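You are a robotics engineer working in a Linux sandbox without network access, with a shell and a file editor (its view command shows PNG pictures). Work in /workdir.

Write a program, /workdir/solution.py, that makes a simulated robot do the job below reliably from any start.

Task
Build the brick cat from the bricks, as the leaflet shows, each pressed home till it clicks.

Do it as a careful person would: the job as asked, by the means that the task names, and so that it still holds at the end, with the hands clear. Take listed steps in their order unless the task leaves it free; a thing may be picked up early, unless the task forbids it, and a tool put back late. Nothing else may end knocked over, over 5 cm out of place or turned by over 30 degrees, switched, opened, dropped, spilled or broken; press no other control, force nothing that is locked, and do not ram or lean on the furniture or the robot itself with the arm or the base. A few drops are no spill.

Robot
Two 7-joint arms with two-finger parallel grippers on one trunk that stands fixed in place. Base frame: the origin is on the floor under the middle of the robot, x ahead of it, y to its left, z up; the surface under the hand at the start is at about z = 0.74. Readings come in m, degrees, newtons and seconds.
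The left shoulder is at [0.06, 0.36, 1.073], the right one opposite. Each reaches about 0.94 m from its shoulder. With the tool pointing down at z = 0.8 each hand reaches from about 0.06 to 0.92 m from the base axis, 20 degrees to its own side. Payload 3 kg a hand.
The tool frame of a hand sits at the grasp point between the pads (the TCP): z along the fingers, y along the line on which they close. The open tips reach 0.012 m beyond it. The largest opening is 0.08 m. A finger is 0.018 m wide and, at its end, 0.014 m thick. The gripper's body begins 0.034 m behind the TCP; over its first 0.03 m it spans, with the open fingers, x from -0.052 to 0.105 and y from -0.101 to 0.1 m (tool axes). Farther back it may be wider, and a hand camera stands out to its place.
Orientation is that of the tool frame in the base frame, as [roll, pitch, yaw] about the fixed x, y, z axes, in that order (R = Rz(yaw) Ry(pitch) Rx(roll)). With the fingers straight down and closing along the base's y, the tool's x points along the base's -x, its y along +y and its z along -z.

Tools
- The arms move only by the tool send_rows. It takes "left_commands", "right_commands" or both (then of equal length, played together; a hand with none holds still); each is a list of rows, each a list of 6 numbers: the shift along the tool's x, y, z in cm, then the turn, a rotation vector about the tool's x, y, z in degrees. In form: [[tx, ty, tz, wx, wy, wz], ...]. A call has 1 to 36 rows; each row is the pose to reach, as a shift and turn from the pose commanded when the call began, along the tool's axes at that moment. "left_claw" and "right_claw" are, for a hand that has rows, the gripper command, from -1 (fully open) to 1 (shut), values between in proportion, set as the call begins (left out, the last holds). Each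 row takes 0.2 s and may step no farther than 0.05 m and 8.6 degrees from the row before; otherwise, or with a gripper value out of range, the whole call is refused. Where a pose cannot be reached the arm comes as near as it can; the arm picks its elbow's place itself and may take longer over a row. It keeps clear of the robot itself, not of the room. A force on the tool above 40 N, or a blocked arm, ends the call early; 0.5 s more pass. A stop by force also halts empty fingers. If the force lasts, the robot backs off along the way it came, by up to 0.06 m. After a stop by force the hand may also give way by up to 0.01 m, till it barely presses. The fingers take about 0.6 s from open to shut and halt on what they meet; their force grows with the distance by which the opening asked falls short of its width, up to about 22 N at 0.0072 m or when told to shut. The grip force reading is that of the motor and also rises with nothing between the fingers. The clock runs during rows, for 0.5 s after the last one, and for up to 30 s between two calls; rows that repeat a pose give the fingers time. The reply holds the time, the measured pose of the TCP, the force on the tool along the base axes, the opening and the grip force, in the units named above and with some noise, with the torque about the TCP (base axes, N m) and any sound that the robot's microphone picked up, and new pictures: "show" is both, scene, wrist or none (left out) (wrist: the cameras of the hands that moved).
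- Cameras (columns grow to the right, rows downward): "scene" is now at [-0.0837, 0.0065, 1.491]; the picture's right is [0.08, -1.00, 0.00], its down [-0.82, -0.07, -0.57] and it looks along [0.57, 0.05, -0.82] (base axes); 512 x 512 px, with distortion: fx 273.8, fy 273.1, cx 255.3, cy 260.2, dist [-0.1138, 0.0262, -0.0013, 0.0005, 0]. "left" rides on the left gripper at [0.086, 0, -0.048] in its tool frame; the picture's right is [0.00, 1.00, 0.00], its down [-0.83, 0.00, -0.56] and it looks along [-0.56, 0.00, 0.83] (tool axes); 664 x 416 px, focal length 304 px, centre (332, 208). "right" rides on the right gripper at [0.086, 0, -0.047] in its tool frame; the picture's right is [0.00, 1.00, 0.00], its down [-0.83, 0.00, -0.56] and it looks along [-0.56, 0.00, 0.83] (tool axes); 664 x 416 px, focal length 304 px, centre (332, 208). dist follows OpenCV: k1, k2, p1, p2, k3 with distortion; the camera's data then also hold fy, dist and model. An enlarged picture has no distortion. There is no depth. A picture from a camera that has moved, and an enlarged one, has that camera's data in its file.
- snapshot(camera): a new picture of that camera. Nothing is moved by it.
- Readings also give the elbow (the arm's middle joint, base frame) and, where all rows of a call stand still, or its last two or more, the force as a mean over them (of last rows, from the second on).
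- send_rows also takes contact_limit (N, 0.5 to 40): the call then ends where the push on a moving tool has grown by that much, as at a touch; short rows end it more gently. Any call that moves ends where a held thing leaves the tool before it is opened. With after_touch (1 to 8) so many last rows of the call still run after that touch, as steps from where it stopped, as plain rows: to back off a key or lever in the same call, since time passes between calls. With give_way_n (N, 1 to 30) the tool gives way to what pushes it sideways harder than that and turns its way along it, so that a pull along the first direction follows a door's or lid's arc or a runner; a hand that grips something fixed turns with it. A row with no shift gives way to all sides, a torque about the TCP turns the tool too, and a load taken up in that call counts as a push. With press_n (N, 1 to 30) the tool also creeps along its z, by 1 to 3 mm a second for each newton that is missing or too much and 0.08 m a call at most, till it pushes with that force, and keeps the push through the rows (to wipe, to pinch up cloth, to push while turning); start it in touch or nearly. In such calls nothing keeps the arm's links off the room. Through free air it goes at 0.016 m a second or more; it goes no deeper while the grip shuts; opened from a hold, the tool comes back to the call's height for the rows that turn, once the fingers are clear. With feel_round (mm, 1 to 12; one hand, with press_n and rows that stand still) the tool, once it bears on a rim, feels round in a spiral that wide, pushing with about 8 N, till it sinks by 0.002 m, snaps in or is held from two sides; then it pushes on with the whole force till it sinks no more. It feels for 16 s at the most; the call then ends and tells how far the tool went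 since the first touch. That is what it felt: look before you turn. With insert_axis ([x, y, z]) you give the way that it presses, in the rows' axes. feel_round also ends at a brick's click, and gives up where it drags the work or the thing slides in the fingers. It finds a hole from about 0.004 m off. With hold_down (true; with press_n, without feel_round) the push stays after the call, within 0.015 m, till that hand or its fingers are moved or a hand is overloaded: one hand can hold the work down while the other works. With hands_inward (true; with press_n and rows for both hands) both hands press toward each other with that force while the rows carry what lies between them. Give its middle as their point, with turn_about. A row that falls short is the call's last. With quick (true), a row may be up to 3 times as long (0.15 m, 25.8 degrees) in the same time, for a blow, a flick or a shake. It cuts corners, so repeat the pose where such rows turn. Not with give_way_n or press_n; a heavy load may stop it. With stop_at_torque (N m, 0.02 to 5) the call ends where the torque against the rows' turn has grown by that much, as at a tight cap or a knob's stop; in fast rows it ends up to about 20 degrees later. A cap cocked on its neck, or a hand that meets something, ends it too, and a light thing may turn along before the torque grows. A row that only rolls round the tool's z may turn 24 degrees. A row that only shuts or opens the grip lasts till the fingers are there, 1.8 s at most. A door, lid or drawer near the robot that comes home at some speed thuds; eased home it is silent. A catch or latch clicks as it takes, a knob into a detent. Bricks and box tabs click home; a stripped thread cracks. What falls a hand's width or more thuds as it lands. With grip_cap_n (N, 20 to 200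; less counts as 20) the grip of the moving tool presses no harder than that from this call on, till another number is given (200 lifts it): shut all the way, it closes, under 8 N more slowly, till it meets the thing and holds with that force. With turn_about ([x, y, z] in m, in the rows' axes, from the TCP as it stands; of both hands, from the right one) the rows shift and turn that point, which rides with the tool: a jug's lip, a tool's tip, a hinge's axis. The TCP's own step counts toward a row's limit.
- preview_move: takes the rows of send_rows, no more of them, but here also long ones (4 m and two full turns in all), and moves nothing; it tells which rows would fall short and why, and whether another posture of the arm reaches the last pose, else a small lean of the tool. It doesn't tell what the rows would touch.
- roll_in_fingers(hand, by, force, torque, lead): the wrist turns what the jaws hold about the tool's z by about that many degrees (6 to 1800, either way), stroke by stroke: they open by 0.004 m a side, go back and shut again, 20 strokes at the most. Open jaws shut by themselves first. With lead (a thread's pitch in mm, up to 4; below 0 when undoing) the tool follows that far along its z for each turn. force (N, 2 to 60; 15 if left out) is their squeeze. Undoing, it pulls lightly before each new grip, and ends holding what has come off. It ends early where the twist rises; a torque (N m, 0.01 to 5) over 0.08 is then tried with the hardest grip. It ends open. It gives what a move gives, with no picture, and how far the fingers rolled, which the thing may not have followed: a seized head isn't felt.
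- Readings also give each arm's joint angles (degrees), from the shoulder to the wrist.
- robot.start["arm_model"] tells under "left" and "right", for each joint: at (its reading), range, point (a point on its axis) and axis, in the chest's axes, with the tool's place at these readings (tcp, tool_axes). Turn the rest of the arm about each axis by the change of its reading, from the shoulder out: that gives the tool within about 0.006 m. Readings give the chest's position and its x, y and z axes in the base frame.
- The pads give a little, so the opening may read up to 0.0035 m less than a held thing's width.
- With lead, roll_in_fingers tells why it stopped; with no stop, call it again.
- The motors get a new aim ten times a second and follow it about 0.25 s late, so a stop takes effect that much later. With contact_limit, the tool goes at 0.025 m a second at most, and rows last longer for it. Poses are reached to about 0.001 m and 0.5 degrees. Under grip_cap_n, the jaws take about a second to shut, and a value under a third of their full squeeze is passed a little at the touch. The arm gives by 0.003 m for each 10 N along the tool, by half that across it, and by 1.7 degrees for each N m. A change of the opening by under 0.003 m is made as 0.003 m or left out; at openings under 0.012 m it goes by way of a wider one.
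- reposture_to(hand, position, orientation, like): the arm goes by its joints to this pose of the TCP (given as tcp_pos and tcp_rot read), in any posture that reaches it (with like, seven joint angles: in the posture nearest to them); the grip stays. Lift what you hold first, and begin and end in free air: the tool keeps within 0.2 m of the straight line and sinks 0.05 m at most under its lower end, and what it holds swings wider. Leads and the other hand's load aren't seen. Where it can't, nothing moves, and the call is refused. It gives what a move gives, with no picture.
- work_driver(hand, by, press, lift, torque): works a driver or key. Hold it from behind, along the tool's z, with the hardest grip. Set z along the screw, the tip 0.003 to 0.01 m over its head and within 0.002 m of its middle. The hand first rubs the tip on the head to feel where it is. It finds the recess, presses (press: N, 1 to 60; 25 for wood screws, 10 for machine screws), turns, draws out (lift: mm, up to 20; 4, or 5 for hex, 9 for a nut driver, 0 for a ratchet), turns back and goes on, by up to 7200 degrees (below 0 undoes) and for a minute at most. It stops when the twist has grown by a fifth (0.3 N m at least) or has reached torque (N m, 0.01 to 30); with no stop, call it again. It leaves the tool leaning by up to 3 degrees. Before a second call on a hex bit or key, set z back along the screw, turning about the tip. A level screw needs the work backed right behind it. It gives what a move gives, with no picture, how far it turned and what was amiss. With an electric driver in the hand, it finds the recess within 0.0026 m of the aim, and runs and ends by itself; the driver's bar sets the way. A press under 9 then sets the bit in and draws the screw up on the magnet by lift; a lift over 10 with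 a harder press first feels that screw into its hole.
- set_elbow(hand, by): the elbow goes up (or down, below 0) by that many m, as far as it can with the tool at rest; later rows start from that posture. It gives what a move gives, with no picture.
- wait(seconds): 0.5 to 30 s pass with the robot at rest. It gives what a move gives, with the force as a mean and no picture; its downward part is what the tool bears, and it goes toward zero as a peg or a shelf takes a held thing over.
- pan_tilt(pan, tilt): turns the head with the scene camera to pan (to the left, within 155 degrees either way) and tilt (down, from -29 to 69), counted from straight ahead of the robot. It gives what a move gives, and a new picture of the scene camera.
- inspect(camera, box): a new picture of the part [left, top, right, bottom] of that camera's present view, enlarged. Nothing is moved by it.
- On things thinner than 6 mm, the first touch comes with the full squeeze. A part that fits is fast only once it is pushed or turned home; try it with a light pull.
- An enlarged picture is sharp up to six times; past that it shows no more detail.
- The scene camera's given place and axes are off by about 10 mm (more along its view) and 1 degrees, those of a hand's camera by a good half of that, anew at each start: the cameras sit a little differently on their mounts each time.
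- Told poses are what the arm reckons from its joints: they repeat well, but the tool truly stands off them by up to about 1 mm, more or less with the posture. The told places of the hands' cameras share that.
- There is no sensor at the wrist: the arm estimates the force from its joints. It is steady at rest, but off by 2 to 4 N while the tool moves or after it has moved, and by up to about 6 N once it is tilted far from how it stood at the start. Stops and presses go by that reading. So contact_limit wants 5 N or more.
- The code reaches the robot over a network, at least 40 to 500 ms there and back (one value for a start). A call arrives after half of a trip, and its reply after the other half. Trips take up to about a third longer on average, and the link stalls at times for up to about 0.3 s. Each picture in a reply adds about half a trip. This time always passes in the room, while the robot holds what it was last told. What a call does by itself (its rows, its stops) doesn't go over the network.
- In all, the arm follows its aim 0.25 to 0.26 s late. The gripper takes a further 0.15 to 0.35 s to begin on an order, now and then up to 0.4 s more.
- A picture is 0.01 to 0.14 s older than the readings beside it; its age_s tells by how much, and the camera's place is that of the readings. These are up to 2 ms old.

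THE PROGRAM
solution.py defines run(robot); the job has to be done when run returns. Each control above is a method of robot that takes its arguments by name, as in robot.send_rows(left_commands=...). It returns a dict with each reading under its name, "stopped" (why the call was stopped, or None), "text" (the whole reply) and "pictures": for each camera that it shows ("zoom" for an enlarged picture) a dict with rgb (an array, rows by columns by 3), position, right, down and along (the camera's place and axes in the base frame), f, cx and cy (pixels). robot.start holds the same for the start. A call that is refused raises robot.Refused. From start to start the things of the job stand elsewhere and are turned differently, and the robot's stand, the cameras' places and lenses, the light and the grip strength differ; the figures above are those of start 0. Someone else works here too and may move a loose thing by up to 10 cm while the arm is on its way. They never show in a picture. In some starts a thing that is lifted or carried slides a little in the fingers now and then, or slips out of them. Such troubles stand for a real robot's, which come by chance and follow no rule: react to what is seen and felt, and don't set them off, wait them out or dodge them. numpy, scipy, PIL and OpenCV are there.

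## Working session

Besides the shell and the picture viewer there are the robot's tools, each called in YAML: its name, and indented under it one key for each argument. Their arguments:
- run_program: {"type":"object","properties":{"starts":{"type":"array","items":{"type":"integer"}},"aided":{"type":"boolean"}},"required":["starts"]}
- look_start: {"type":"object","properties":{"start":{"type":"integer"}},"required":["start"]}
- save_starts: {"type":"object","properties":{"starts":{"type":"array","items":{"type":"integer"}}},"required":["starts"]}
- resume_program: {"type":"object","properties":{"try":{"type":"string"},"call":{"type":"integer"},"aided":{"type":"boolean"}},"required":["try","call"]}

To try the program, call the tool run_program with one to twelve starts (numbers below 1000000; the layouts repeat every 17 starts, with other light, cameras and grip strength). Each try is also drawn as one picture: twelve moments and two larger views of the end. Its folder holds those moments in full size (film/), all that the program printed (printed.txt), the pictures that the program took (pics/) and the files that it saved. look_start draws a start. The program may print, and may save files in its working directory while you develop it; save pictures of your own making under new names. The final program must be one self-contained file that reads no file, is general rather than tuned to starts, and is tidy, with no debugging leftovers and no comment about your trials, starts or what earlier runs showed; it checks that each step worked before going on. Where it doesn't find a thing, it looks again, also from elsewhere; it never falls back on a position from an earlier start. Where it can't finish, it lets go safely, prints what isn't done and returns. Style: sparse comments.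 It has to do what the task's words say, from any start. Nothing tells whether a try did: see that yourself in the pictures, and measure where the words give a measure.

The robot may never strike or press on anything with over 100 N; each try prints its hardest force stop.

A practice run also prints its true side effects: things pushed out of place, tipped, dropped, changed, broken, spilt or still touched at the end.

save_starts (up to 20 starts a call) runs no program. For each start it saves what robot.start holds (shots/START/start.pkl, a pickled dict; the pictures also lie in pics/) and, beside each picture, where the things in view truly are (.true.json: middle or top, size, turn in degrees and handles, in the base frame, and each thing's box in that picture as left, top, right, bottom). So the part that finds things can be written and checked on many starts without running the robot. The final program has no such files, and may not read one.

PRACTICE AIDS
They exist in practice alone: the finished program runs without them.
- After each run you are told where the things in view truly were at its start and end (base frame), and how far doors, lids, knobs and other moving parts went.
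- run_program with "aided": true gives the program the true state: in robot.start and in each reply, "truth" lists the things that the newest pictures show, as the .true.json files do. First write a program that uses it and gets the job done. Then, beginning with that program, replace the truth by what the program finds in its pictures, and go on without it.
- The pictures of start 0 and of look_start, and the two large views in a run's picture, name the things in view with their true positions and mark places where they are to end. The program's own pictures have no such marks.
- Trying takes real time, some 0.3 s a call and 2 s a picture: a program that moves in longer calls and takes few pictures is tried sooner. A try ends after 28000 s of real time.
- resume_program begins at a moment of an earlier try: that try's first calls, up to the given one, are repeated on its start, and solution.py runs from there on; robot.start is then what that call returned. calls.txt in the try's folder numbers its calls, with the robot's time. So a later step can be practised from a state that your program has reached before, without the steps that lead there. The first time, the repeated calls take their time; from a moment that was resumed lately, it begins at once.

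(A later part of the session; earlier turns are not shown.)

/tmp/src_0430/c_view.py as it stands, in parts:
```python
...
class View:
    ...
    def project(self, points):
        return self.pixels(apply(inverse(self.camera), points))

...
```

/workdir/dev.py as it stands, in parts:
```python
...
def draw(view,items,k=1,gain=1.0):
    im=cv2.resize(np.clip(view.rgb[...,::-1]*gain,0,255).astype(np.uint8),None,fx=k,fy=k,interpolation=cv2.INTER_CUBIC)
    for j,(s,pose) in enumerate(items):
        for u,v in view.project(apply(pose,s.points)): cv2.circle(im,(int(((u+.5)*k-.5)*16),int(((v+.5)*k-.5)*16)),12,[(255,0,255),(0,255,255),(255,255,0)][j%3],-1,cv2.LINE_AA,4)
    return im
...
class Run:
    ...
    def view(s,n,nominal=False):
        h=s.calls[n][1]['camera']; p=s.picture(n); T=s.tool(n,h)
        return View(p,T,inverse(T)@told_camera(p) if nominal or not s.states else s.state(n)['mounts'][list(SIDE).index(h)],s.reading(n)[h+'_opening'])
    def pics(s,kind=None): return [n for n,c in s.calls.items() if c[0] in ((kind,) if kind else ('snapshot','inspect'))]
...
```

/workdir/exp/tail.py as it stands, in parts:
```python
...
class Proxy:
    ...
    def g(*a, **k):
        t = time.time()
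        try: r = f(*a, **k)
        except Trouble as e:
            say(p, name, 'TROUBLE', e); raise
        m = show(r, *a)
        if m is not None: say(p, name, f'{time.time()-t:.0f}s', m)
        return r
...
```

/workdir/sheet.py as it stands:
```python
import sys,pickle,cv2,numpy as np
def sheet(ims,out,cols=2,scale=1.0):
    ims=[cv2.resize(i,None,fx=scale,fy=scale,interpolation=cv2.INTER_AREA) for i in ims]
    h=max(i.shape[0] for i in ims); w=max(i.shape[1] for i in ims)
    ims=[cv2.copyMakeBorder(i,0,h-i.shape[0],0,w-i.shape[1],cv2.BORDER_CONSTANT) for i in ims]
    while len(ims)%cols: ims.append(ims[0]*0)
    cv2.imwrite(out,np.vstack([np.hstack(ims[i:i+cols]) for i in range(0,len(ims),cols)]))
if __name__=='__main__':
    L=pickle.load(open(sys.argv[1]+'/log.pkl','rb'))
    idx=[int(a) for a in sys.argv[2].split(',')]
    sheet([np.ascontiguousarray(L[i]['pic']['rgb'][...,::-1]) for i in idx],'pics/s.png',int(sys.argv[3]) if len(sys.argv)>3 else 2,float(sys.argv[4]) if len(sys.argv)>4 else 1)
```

run_program:
  starts: [0,1,2,3,5,7,8,10]

```text
start 0: the program ran to its end; ended at 504 s after 242 calls; force stops 0; side effects: none; picture: runs/024_start0/film.png
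truly, at the start (base frame, m): green base plate middle [0.742, 0.012, 0.745], turned -93.0 degrees; white two-by-two brick middle [0.607, -0.114, 0.752], turned 96.0 degrees; white two-by-two brick middle [0.581, 0.075, 0.752], turned 66.0 degrees; orange two-by-six brick middle [0.787, -0.196, 0.752], turned 70.0 degrees; orange two-by-four brick middle [0.711, -0.271, 0.752], turned 79.0 degrees; white two-by-two brick middle [0.789, 0.192, 0.752], turned 101.0 degrees; red two-by-two building plate middle [0.735, 0.241, 0.745], turned 86.0 degrees; brown one-by-two brick middle [0.688, -0.137, 0.752], turned 78.0 degrees; orange two-by-three brick middle [0.835, 0.289, 0.752], turned 80.0 degrees; white one-by-two brick middle [0.597, 0.302, 0.752], turned 121.0 degrees; orange two-by-four brick middle [0.714, 0.325, 0.752], turned -99.0 degrees; pink one-by-two building tile middle [0.636, -0.257, 0.743], turned -81.0 degrees; brown one-by-two sloped brick middle [0.677, 0.161, 0.752], turned 83.0 degrees; brown one-by-two sloped brick middle [0.633, 0.119, 0.752], turned 112.0 degrees
truly, at the end (base frame, m): green base plate middle [0.707, 0.013, 0.745], turned -91.0 degrees; white two-by-two brick middle [0.707, 0.045, 0.758], turned 89.0 degrees; white two-by-two brick middle [0.706, -0.019, 0.758], turned 89.0 degrees; orange two-by-six brick middle [0.707, 0.013, 0.777], turned 89.0 degrees; orange two-by-four brick middle [0.707, 0.029, 0.797], turned 89.0 degrees; white two-by-two brick middle [0.706, -0.019, 0.797], turned 89.0 degrees; red two-by-two building plate middle [0.7, 0.027, 0.813], turned 86.0 degrees; brown one-by-two brick middle [0.57, 0.058, 0.748], turned -84.0 degrees; orange two-by-three brick middle [0.835, 0.289, 0.752],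 turned 80.0 degrees; white one-by-two brick middle [0.597, 0.302, 0.752], turned 121.0 degrees; orange two-by-four brick middle [0.714, 0.325, 0.752], turned -99.0 degrees; pink one-by-two building tile middle [0.636, -0.257, 0.743], turned -81.0 degrees; brown one-by-two sloped brick middle [0.677, 0.161, 0.752], turned 83.0 degrees; brown one-by-two sloped brick middle [0.729, 0.082, 0.758], turned 122.0 degrees

start 1: the program ran to its end; ended at 879 s after 372 calls; force stops 0; side effects: none; picture: runs/024_start1/film.png
truly, at the start (base frame, m): green base plate middle [0.692, -0.029, 0.745], turned -107.0 degrees; white two-by-two brick middle [0.788, -0.029, 0.752], turned 86.0 degrees; white two-by-two brick middle [0.68, 0.076, 0.752], turned 82.0 degrees; orange two-by-six brick middle [0.789, -0.233, 0.752], turned 98.0 degrees; orange two-by-four brick middle [0.787, -0.121, 0.752], turned 105.0 degrees; white two-by-two brick middle [0.762, 0.21, 0.752], turned 54.0 degrees; red two-by-two building plate middle [0.785, 0.271, 0.745], turned 93.0 degrees; brown one-by-two brick middle [0.732, -0.168, 0.752], turned 110.0 degrees; orange two-by-three brick middle [0.883, 0.296, 0.752], turned 117.0 degrees; white one-by-two brick middle [0.629, 0.328, 0.752], turned 93.0 degrees; orange two-by-four brick middle [0.712, 0.302, 0.752], turned -59.0 degrees; pink one-by-two building tile middle [0.565, -0.08, 0.743], turned -99.0 degrees; brown one-by-two sloped brick middle [0.592, 0.049, 0.752], turned 53.0 degrees; brown one-by-two sloped brick middle [0.708, 0.222, 0.752], turned 71.0 degrees; leaflet middle [0.967, 0.018, 0.873], turned -99.0 degrees
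truly, at the end (base frame, m): green base plate middle [0.68, -0.03, 0.745], turned -107.0 degrees; white two-by-two brick middle [0.689, 0.001, 0.758], turned 73.0 degrees; white two-by-two brick middle [0.67, -0.06, 0.758], turned 73.0 degrees; orange two-by-six brick middle [0.68, -0.03, 0.777], turned 73.0 degrees; orange two-by-four brick middle [0.685, -0.014, 0.797], turned 73.0 degrees; white two-by-two brick middle [0.67, -0.06, 0.797], turned 73.0 degrees; red two-by-two building plate middle [0.67, -0.06, 0.809], turned 73.0 degrees; brown one-by-two brick middle [0.692, 0.009, 0.816], turned 163.0 degrees; orange two-by-three brick middle [0.599, -0.075, 0.752], turned -171.0 degrees; white one-by-two brick middle [0.629, 0.328, 0.752], turned 93.0 degrees; orange two-by-four brick middle [0.684, 0.376, 0.752], turned -63.0 degrees; pink one-by-two building tile middle [0.746, -0.053, 0.743], turned 104.0 degrees; brown one-by-two sloped brick middle [0.864, 0.062, 0.748], turned 86.0 degrees; brown one-by-two sloped brick middle [0.743, -0.01, 0.752], turned 91.0 degrees

start 2: the program ran to its end; ended at 928 s after 404 calls; force stops 0; side effects: none; picture: runs/024_start2/film.png
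truly, at the start (base frame, m): green base plate middle [0.689, 0.002, 0.745], turned -98.0 degrees; white two-by-two brick middle [0.75, -0.109, 0.752], turned 84.0 degrees; white two-by-two brick middle [0.717, 0.228, 0.752], turned 66.0 degrees; orange two-by-six brick middle [0.807, -0.125, 0.752], turned 82.0 degrees; orange two-by-four brick middle [0.595, -0.14, 0.752], turned 113.0 degrees; white two-by-two brick middle [0.901, 0.194, 0.752], turned 79.0 degrees; red two-by-two building plate middle [0.814, 0.297, 0.745], turned 87.0 degrees; brown one-by-two brick middle [0.672, -0.137, 0.752], turned 128.0 degrees; orange two-by-three brick middle [0.905, 0.307, 0.752], turned 68.0 degrees; white one-by-two brick middle [0.704, 0.298, 0.752], turned 55.0 degrees; orange two-by-four brick middle [0.81, 0.145, 0.752], turned -115.0 degrees; pink one-by-two building tile middle [0.682, -0.246, 0.743], turned -121.0 degrees; brown one-by-two sloped brick middle [0.672, 0.117, 0.752], turned 81.0 degrees; brown one-by-two sloped brick middle [0.752, 0.105, 0.752], turned 69.0 degrees
truly, at the end (base frame, m): green base plate middle [0.676, 0.004, 0.745], turned -97.0 degrees; white two-by-two brick middle [0.672, -0.028, 0.758], turned 83.0 degrees; white two-by-two brick middle [0.672, -0.028, 0.797], turned 83.0 degrees; orange two-by-six brick middle [0.676, 0.004, 0.777], turned 83.0 degrees; orange two-by-four brick middle [0.678, 0.02, 0.796], turned 83.0 degrees; white two-by-two brick middle [0.68, 0.036, 0.758], turned 83.0 degrees; red two-by-two building plate middle [0.672, -0.028, 0.809], turned 83.0 degrees; brown one-by-two brick middle [0.681, 0.044, 0.816], turned 173.0 degrees; orange two-by-three brick middle [0.671, -0.036, 0.822],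 turned 83.0 degrees; white one-by-two brick middle [0.681, 0.044, 0.835], turned -7.0 degrees; orange two-by-four brick middle [0.672, -0.028, 0.841], turned 173.0 degrees; pink one-by-two building tile middle [0.694, -0.037, 0.856], turned -121.0 degrees; brown one-by-two sloped brick middle [0.672, 0.007, 0.833], turned -93.0 degrees; brown one-by-two sloped brick middle [0.673, 0.005, 0.816], turned -92.0 degrees

start 3: the program ran to its end; ended at 725 s after 311 calls; force stops 0; side effects: none; picture: runs/024_start3/film.png
truly, at the start (base frame, m): green base plate middle [0.67, -0.034, 0.745], turned -108.0 degrees; white two-by-two brick middle [0.758, -0.031, 0.752], turned 128.0 degrees; white two-by-two brick middle [0.749, 0.151, 0.752], turned 85.0 degrees; orange two-by-six brick middle [0.777, -0.234, 0.752], turned 97.0 degrees; orange two-by-four brick middle [0.702, -0.224, 0.752], turned 86.0 degrees; white two-by-two brick middle [0.745, 0.237, 0.752], turned 73.0 degrees; red two-by-two building plate middle [0.78, 0.3, 0.745], turned 75.0 degrees; brown one-by-two brick middle [0.677, -0.141, 0.752], turned 103.0 degrees; orange two-by-three brick middle [0.889, 0.239, 0.752], turned 123.0 degrees; white one-by-two brick middle [0.591, 0.23, 0.752], turned 67.0 degrees; orange two-by-four brick middle [0.714, 0.311, 0.752], turned -99.0 degrees; pink one-by-two building tile middle [0.761, -0.105, 0.743], turned -81.0 degrees; brown one-by-two sloped brick middle [0.605, 0.148, 0.752], turned 82.0 degrees; brown one-by-two sloped brick middle [0.648, 0.184, 0.752], turned 103.0 degrees; leaflet middle [0.978, -0.079, 0.873], turned -76.0 degrees
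truly, at the end (base frame, m): green base plate middle [0.658, -0.038, 0.745], turned -109.0 degrees; white two-by-two brick middle [0.648, -0.069, 0.758], turned 161.0 degrees; white two-by-two brick middle [0.668, -0.008, 0.758], turned 72.0 degrees; orange two-by-six brick middle [0.658, -0.038, 0.777], turned 72.0 degrees; orange two-by-four brick middle [0.663, -0.023, 0.797], turned 72.0 degrees; white two-by-two brick middle [0.648, -0.069, 0.797], turned 72.0 degrees; red two-by-two building plate middle [0.673, 0.039, 0.756], turned 101.0 degrees; brown one-by-two brick middle [0.657, 0.05, 0.748], turned -164.0 degrees; orange two-by-three brick middle [0.68, 0.12, 0.752], turned 121.0 degrees; white one-by-two brick middle [0.591, 0.23, 0.752], turned 67.0 degrees; orange two-by-four brick middle [0.714, 0.311, 0.752], turned -99.0 degrees; pink one-by-two building tile middle [0.761, -0.121, 0.743], turned -113.0 degrees; brown one-by-two sloped brick middle [0.609, 0.004, 0.748], turned -17.0 degrees; brown one-by-two sloped brick middle [0.642, -0.118, 0.748], turned -176.0 degrees

start 5: the program ran to its end; ended at 491 s after 227 calls; force stops 0; side effects: none; picture: runs/024_start5/film.png
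truly, at the start (base frame, m): green base plate middle [0.701, -0.032, 0.745], turned -108.0 degrees; white two-by-two brick middle [0.735, -0.147, 0.752], turned 106.0 degrees; white two-by-two brick middle [0.601, 0.071, 0.752], turned 63.0 degrees; orange two-by-six brick middle [0.788, -0.158, 0.752], turned 90.0 degrees; orange two-by-four brick middle [0.591, -0.242, 0.752], turned 111.0 degrees; white two-by-two brick middle [0.731, 0.162, 0.752], turned 80.0 degrees; red two-by-two building plate middle [0.796, 0.282, 0.745], turned 72.0 degrees; brown one-by-two brick middle [0.589, -0.084, 0.752], turned 84.0 degrees; orange two-by-three brick middle [0.85, 0.249, 0.752], turned 85.0 degrees; white one-by-two brick middle [0.563, 0.221, 0.752], turned 97.0 degrees; orange two-by-four brick middle [0.727, 0.289, 0.752], turned -92.0 degrees; pink one-by-two building tile middle [0.578, -0.173, 0.743], turned -85.0 degrees; brown one-by-two sloped brick middle [0.652, 0.125, 0.752], turned 84.0 degrees; brown one-by-two sloped brick middle [0.791, 0.187, 0.752], turned 75.0 degrees
truly, at the end (base frame, m): green base plate middle [0.692, -0.035, 0.745], turned -107.0 degrees; white two-by-two brick middle [0.683, -0.065, 0.758], turned 72.0 degrees; white two-by-two brick middle [0.702, -0.004, 0.758], turned 73.0 degrees; orange two-by-six brick middle [0.692, -0.035, 0.777], turned 73.0 degrees; orange two-by-four brick middle [0.844, 0.045, 0.752], turned 97.0 degrees; white two-by-two brick middle [0.731, 0.162, 0.752], turned 80.0 degrees; red two-by-two building plate middle [0.796, 0.282, 0.745], turned 72.0 degrees; brown one-by-two brick middle [0.8, -0.062, 0.748], turned 177.0 degrees; orange two-by-three brick middle [0.85, 0.249, 0.752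], turned 85.0 degrees; white one-by-two brick middle [0.563, 0.221, 0.752], turned 97.0 degrees; orange two-by-four brick middle [0.727, 0.289, 0.752], turned -92.0 degrees; pink one-by-two building tile middle [0.795, -0.15, 0.743], turned 50.0 degrees; brown one-by-two sloped brick middle [0.753, -0.002, 0.748], turned -18.0 degrees; brown one-by-two sloped brick middle [0.791, 0.187, 0.752], turned 75.0 degrees

start 7: the program ran to its end; ended at 584 s after 245 calls; force stops 0; side effects: none; picture: runs/024_start7/film.png
truly, at the start (base frame, m): green base plate middle [0.745, -0.017, 0.745], turned -109.0 degrees; white two-by-two brick middle [0.603, -0.145, 0.752], turned 122.0 degrees; white two-by-two brick middle [0.602, 0.203, 0.752], turned 121.0 degrees; orange two-by-six brick middle [0.785, -0.153, 0.752], turned 66.0 degrees; orange two-by-four brick middle [0.76, -0.263, 0.752], turned 106.0 degrees; white two-by-two brick middle [0.72, 0.177, 0.752], turned 73.0 degrees; red two-by-two building plate middle [0.774, 0.291, 0.745], turned 99.0 degrees; brown one-by-two brick middle [0.605, -0.088, 0.752], turned 106.0 degrees; orange two-by-three brick middle [0.899, 0.291, 0.752], turned 112.0 degrees; white one-by-two brick middle [0.795, 0.199, 0.752], turned 129.0 degrees; orange two-by-four brick middle [0.709, 0.271, 0.752], turned -94.0 degrees; pink one-by-two building tile middle [0.553, -0.207, 0.743], turned -99.0 degrees; brown one-by-two sloped brick middle [0.562, 0.121, 0.752], turned 108.0 degrees; brown one-by-two sloped brick middle [0.635, 0.146, 0.752], turned 96.0 degrees; leaflet middle [0.992, -0.067, 0.873], turned -73.0 degrees
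truly, at the end (base frame, m): green base plate middle [0.707, -0.012, 0.745], turned -108.0 degrees; white two-by-two brick middle [0.697, -0.042, 0.758], turned 162.0 degrees; white two-by-two brick middle [0.602, 0.203, 0.752], turned 121.0 degrees; orange two-by-six brick middle [0.707, -0.012, 0.777], turned 72.0 degrees; orange two-by-four brick middle [0.783, 0.008, 0.757], turned 125.0 degrees; white two-by-two brick middle [0.717, 0.019, 0.758], turned 72.0 degrees; red two-by-two building plate middle [0.662, -0.03, 0.751], turned 69.0 degrees; brown one-by-two brick middle [0.605, -0.088, 0.752], turned 106.0 degrees; orange two-by-three brick middle [0.78, 0.36, 0.752], turned 172.0 degrees; white one-by-two brick middle [0.797, 0.205, 0.752], turned 137.0 degrees; orange two-by-four brick middle [0.821, 0.04, 0.752], turned -112.0 degrees; pink one-by-two building tile middle [0.553, -0.207, 0.743], turned -99.0 degrees; brown one-by-two sloped brick middle [0.778, 0.188, 0.748], turned 146.0 degrees; brown one-by-two sloped brick middle [0.635, 0.146, 0.752], turned 96.0 degrees

start 8: the program ran to its end; ended at 459 s after 189 calls; force stops 0; side effects: none; picture: runs/024_start8/film.png
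truly, at the start (base frame, m): green base plate middle [0.755, -0.002, 0.745], turned -83.0 degrees; white two-by-two brick middle [0.66, -0.097, 0.752], turned 123.0 degrees; white two-by-two brick middle [0.64, 0.058, 0.752], turned 103.0 degrees; orange two-by-six brick middle [0.849, -0.078, 0.752], turned 78.0 degrees; orange two-by-four brick middle [0.733, -0.231, 0.752], turned 113.0 degrees; white two-by-two brick middle [0.709, 0.1, 0.752], turned 84.0 degrees; red two-by-two building plate middle [0.807, 0.296, 0.745], turned 67.0 degrees; brown one-by-two brick middle [0.75, -0.155, 0.752], turned 57.0 degrees; orange two-by-three brick middle [0.861, 0.236, 0.752], turned 88.0 degrees; white one-by-two brick middle [0.65, 0.315, 0.752], turned 73.0 degrees; orange two-by-four brick middle [0.707, 0.277, 0.752], turned -81.0 degrees; pink one-by-two building tile middle [0.791, -0.248, 0.743], turned -95.0 degrees; brown one-by-two sloped brick middle [0.651, 0.135, 0.752], turned 120.0 degrees; brown one-by-two sloped brick middle [0.737, 0.171, 0.752], turned 96.0 degrees
truly, at the end (base frame, m): green base plate middle [0.72, 0.019, 0.745], turned -83.0 degrees; white two-by-two brick middle [0.66, -0.097, 0.752], turned 123.0 degrees; white two-by-two brick middle [0.723, -0.013, 0.758], turned 97.0 degrees; orange two-by-six brick middle [0.661, -0.2, 0.752], turned 79.0 degrees; orange two-by-four brick middle [0.733, -0.231, 0.752], turned 113.0 degrees; white two-by-two brick middle [0.781, 0.12, 0.752], turned 115.0 degrees; red two-by-two building plate middle [0.807, 0.296, 0.745], turned 67.0 degrees; brown one-by-two brick middle [0.75, -0.155, 0.752], turned 57.0 degrees; orange two-by-three brick middle [0.76, 0.36, 0.752], turned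 58.0 degrees; white one-by-two brick middle [0.65, 0.315, 0.752], turned 73.0 degrees; orange two-by-four brick middle [0.707, 0.277, 0.752], turned -81.0 degrees; pink one-by-two building tile middle [0.791, -0.248, 0.743], turned -95.0 degrees; brown one-by-two sloped brick middle [0.758, 0.107, 0.746], turned 115.0 degrees; brown one-by-two sloped brick middle [0.713, 0.052, 0.76], turned 97.0 degrees

start 10: the program ran to its end; ended at 560 s after 241 calls; force stops 0; side effects: none; picture: runs/024_start10/film.png
truly, at the start (base frame, m): green base plate middle [0.689, -0.039, 0.745], turned -97.0 degrees; white two-by-two brick middle [0.721, -0.164, 0.752], turned 94.0 degrees; white two-by-two brick middle [0.819, 0.104, 0.752], turned 128.0 degrees; orange two-by-six brick middle [0.801, -0.133, 0.752], turned 65.0 degrees; orange two-by-four brick middle [0.614, -0.206, 0.752], turned 91.0 degrees; white two-by-two brick middle [0.842, 0.232, 0.752], turned 71.0 degrees; red two-by-two building plate middle [0.77, 0.334, 0.745], turned 60.0 degrees; brown one-by-two brick middle [0.773, -0.044, 0.752], turned 52.0 degrees; orange two-by-three brick middle [0.872, 0.318, 0.752], turned 83.0 degrees; white one-by-two brick middle [0.756, 0.239, 0.752], turned 89.0 degrees; orange two-by-four brick middle [0.703, 0.317, 0.752], turned -86.0 degrees; pink one-by-two building tile middle [0.673, -0.261, 0.743], turned -117.0 degrees; brown one-by-two sloped brick middle [0.724, 0.096, 0.752], turned 80.0 degrees; brown one-by-two sloped brick middle [0.583, 0.168, 0.752], turned 105.0 degrees
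truly, at the end (base frame, m): green base plate middle [0.686, -0.039, 0.745], turned -97.0 degrees; white two-by-two brick middle [0.682, -0.071, 0.758], turned 83.0 degrees; white two-by-two brick middle [0.69, -0.007, 0.758], turned 83.0 degrees; orange two-by-six brick middle [0.801, -0.133, 0.752], turned 65.0 degrees; orange two-by-four brick middle [0.614, -0.206, 0.752], turned 91.0 degrees; white two-by-two brick middle [0.649, -0.137, 0.752], turned -47.0 degrees; red two-by-two building plate middle [0.77, 0.334, 0.745], turned 60.0 degrees; brown one-by-two brick middle [0.781, -0.045, 0.752], turned 55.0 degrees; orange two-by-three brick middle [0.761, -0.038, 0.756], turned 55.0 degrees; white one-by-two brick middle [0.778, -0.113, 0.749], turned 64.0 degrees; orange two-by-four brick middle [0.759, 0.0, 0.756], turned -128.0 degrees; pink one-by-two building tile middle [0.673, -0.261, 0.743], turned -117.0 degrees; brown one-by-two sloped brick middle [0.701, 0.14, 0.752], turned 79.0 degrees; brown one-by-two sloped brick middle [0.581, 0.16, 0.752], turned 136.0 degrees
```

```bash
cd /workdir; grep -h "DROP\|\] X\|Error" runs/024_*/log.txt | cut -c1-100; cat > t16.py <<'E'
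from dev import *
ims=[]
for d in sorted(glob.glob('/workdir/runs/024_start*')):
    r=Run(os.path.basename(d)); ks=[k for k in sorted(r.states) if 'drop' in r.states[k]]
    k=ks[-1]; n=[q for q in r.pics('snapshot') if q>k][1]; v=r.view(n)
    ims.append(cv2.resize(draw(v,[],gain=110/max(v.rgb.mean(),60)),(531,333)))
cv2.imwrite('/tmp/a.png',np.vstack([np.hstack(ims[i:i+2]) for i in range(0,8,2)]))
E
python t16.py
```

```text
[172] DROP red 2x2 plate [0.69 0.02 0.86]
[195] DROP brown sloped brick [0.73 0.08 0.86]
[197] X the right hand was held up on its way
[198] X the right hand was held up on its way
[207] DROP brown 1x2 brick [0.68 0.01 0.87]
[262] DROP brown sloped brick [ 0.69 -0.04  0.89]
[288] DROP pink tile [ 0.7  -0.02  0.88]
[311] DROP orange 2x3 brick [ 0.64 -0.05  0.88]
[337] DROP brown sloped brick [ 0.72 -0.01  0.88]
[145] DROP white 2x2 brick [ 0.7  -0.1   0.82]
[170] DROP orange 2x3 brick [ 0.71 -0.05  0.82]
[195] DROP white 1x2 brick [ 0.72 -0.09  0.83]
[197] X the left hand was held up on its way
[206] DROP orange 2x4 brick [ 0.71 -0.    0.82]
[323] DROP brown sloped brick [0.69 0.02 0.91]
[343] DROP brown sloped brick [0.68 0.03 0.91]
[368] DROP pink tile [ 0.7  -0.04  0.91]
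[202] DROP brown 1x2 brick [0.67 0.03 0.87]
[225] DROP brown sloped brick [ 0.62 -0.09  0.87]
[250] DROP brown sloped brick [ 0.65 -0.02  0.86]
[277] DROP red 2x2 plate [0.66 0.03 0.86]
[119] DROP orange 2x4 brick [0.72 0.01 0.85]
[143] DROP pink tile [ 0.69 -0.08  0.85]
[167] DROP brown sloped brick [ 0.7  -0.05  0.84]
[191] DROP brown 1x2 brick [ 0.71 -0.09  0.85]
[156] DROP red 2x2 plate [ 0.68 -0.    0.84]
[181] DROP orange 2x4 brick [0.75 0.03 0.84]
[197] DROP brown sloped brick [0.74 0.04 0.84]
[214] DROP orange 2x4 brick [ 0.74 -0.02  0.84]
[140] DROP brown sloped brick [0.71 0.06 0.82]
[163] DROP brown sloped brick [0.74 0.07 0.83]
[165] X the right hand was held up on its way
[166] X the right hand was held up on its way
[167] X the right hand was held up on its way
```

View /tmp/a.png

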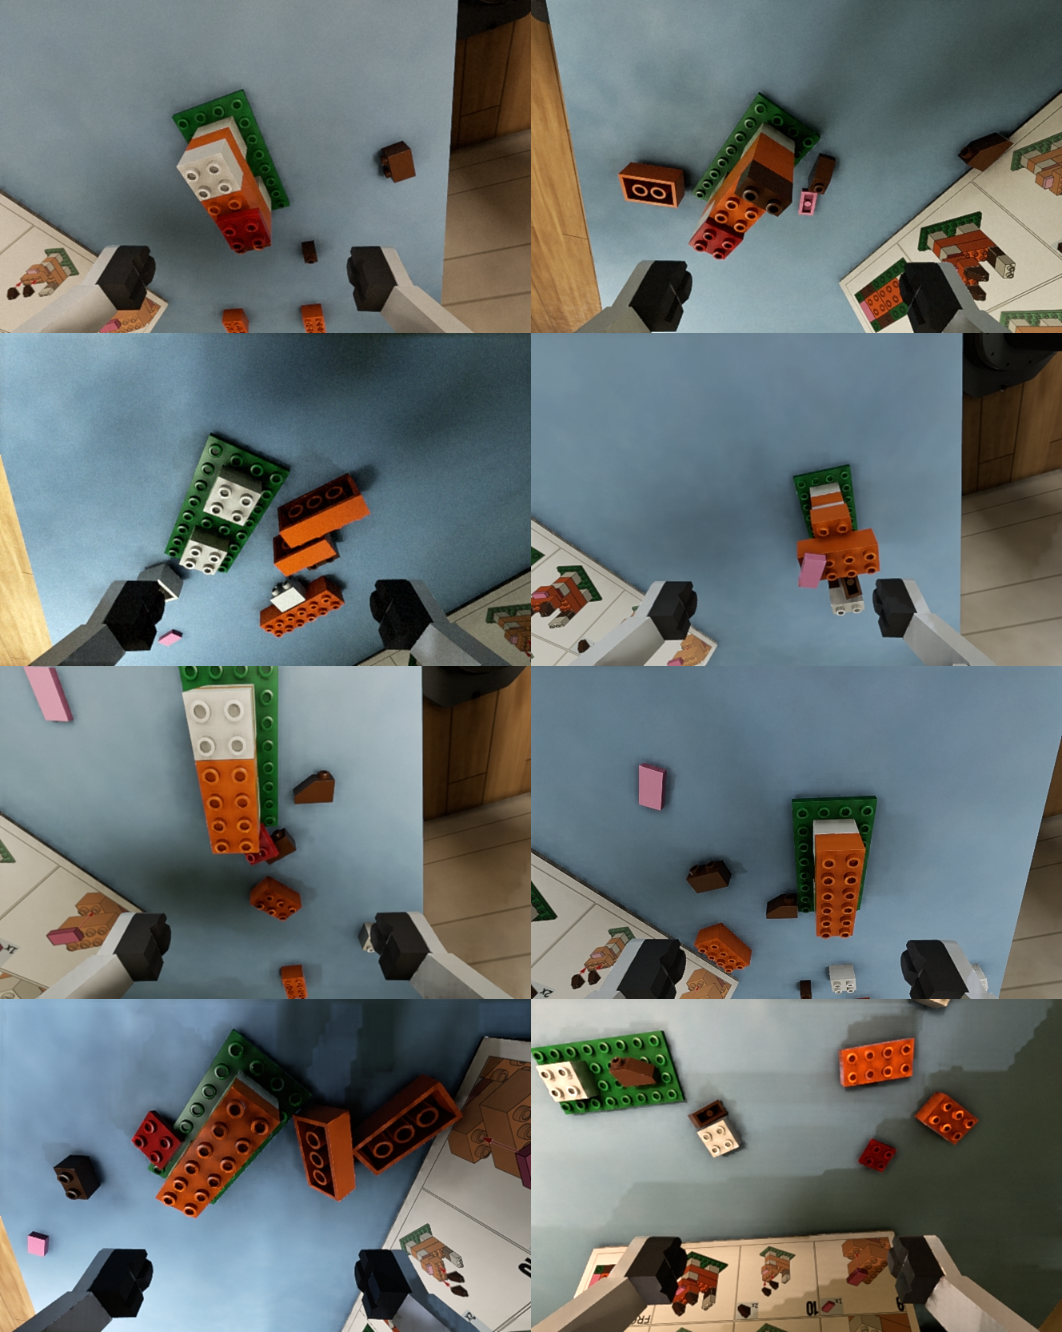

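```bash
cd /workdir; for s in 0 8 10; do grep -h -B2 "\] X" runs/024_start$s/log.txt | cut -c1-330 | head -4; done
```

```text
[195] DROP brown sloped brick [0.73 0.08 0.86]
[197] send_rows ['right hand out of reach, approached as far as the arm can: row 1 (row 1: the arm is stretched; short by 0.02 m and 0.0 degrees)']
[197] X the right hand was held up on its way
--
[163] DROP brown sloped brick [0.74 0.07 0.83]
[165] send_rows ['right hand out of reach, approached as far as the arm can: row 2 (row 2: the arm is stretched; short by 0.012 m and 0.0 degrees)']
[165] X the right hand was held up on its way
--
[195] DROP white 1x2 brick [ 0.72 -0.09  0.83]
[197] send_rows ['left hand out of reach, approached as far as the arm can: row 2 (row 2: the arm is stretched; short by 0.012 m and 0.0 degrees)']
[197] X the left hand was held up on its way
```

```bash
cd /workdir; cat > t16.py <<'E'
from dev import *
def top(name,k,c,z,half=.035):
    r=Run(name); out=[]
    for n in [q for q in r.pics('snapshot') if q>k][:3]:
        v=r.view(n); g=np.stack(np.meshgrid(np.linspace(-half,half,350),np.linspace(-half,half,350),indexing='ij'),-1)+c
        px=v.project(np.dstack([g,np.full(g.shape[:2],z)])).astype(np.float32)
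        out.append(np.clip(cv2.remap(v.rgb,px,None,cv2.INTER_CUBIC)[...,::-1]*1.5,0,255).astype(np.uint8))
    return np.hstack(out)
cv2.imwrite('/tmp/a.png',np.vstack([top('024_start1',311,(.599,-.075),.7636),top('024_start1',288,(.746,-.053),.7464),top('024_start8',163,(.758,.107),.755),top('024_start2',343,(.672,.007),.843)]))
E
python t16.py
```

```text
(no output)
```

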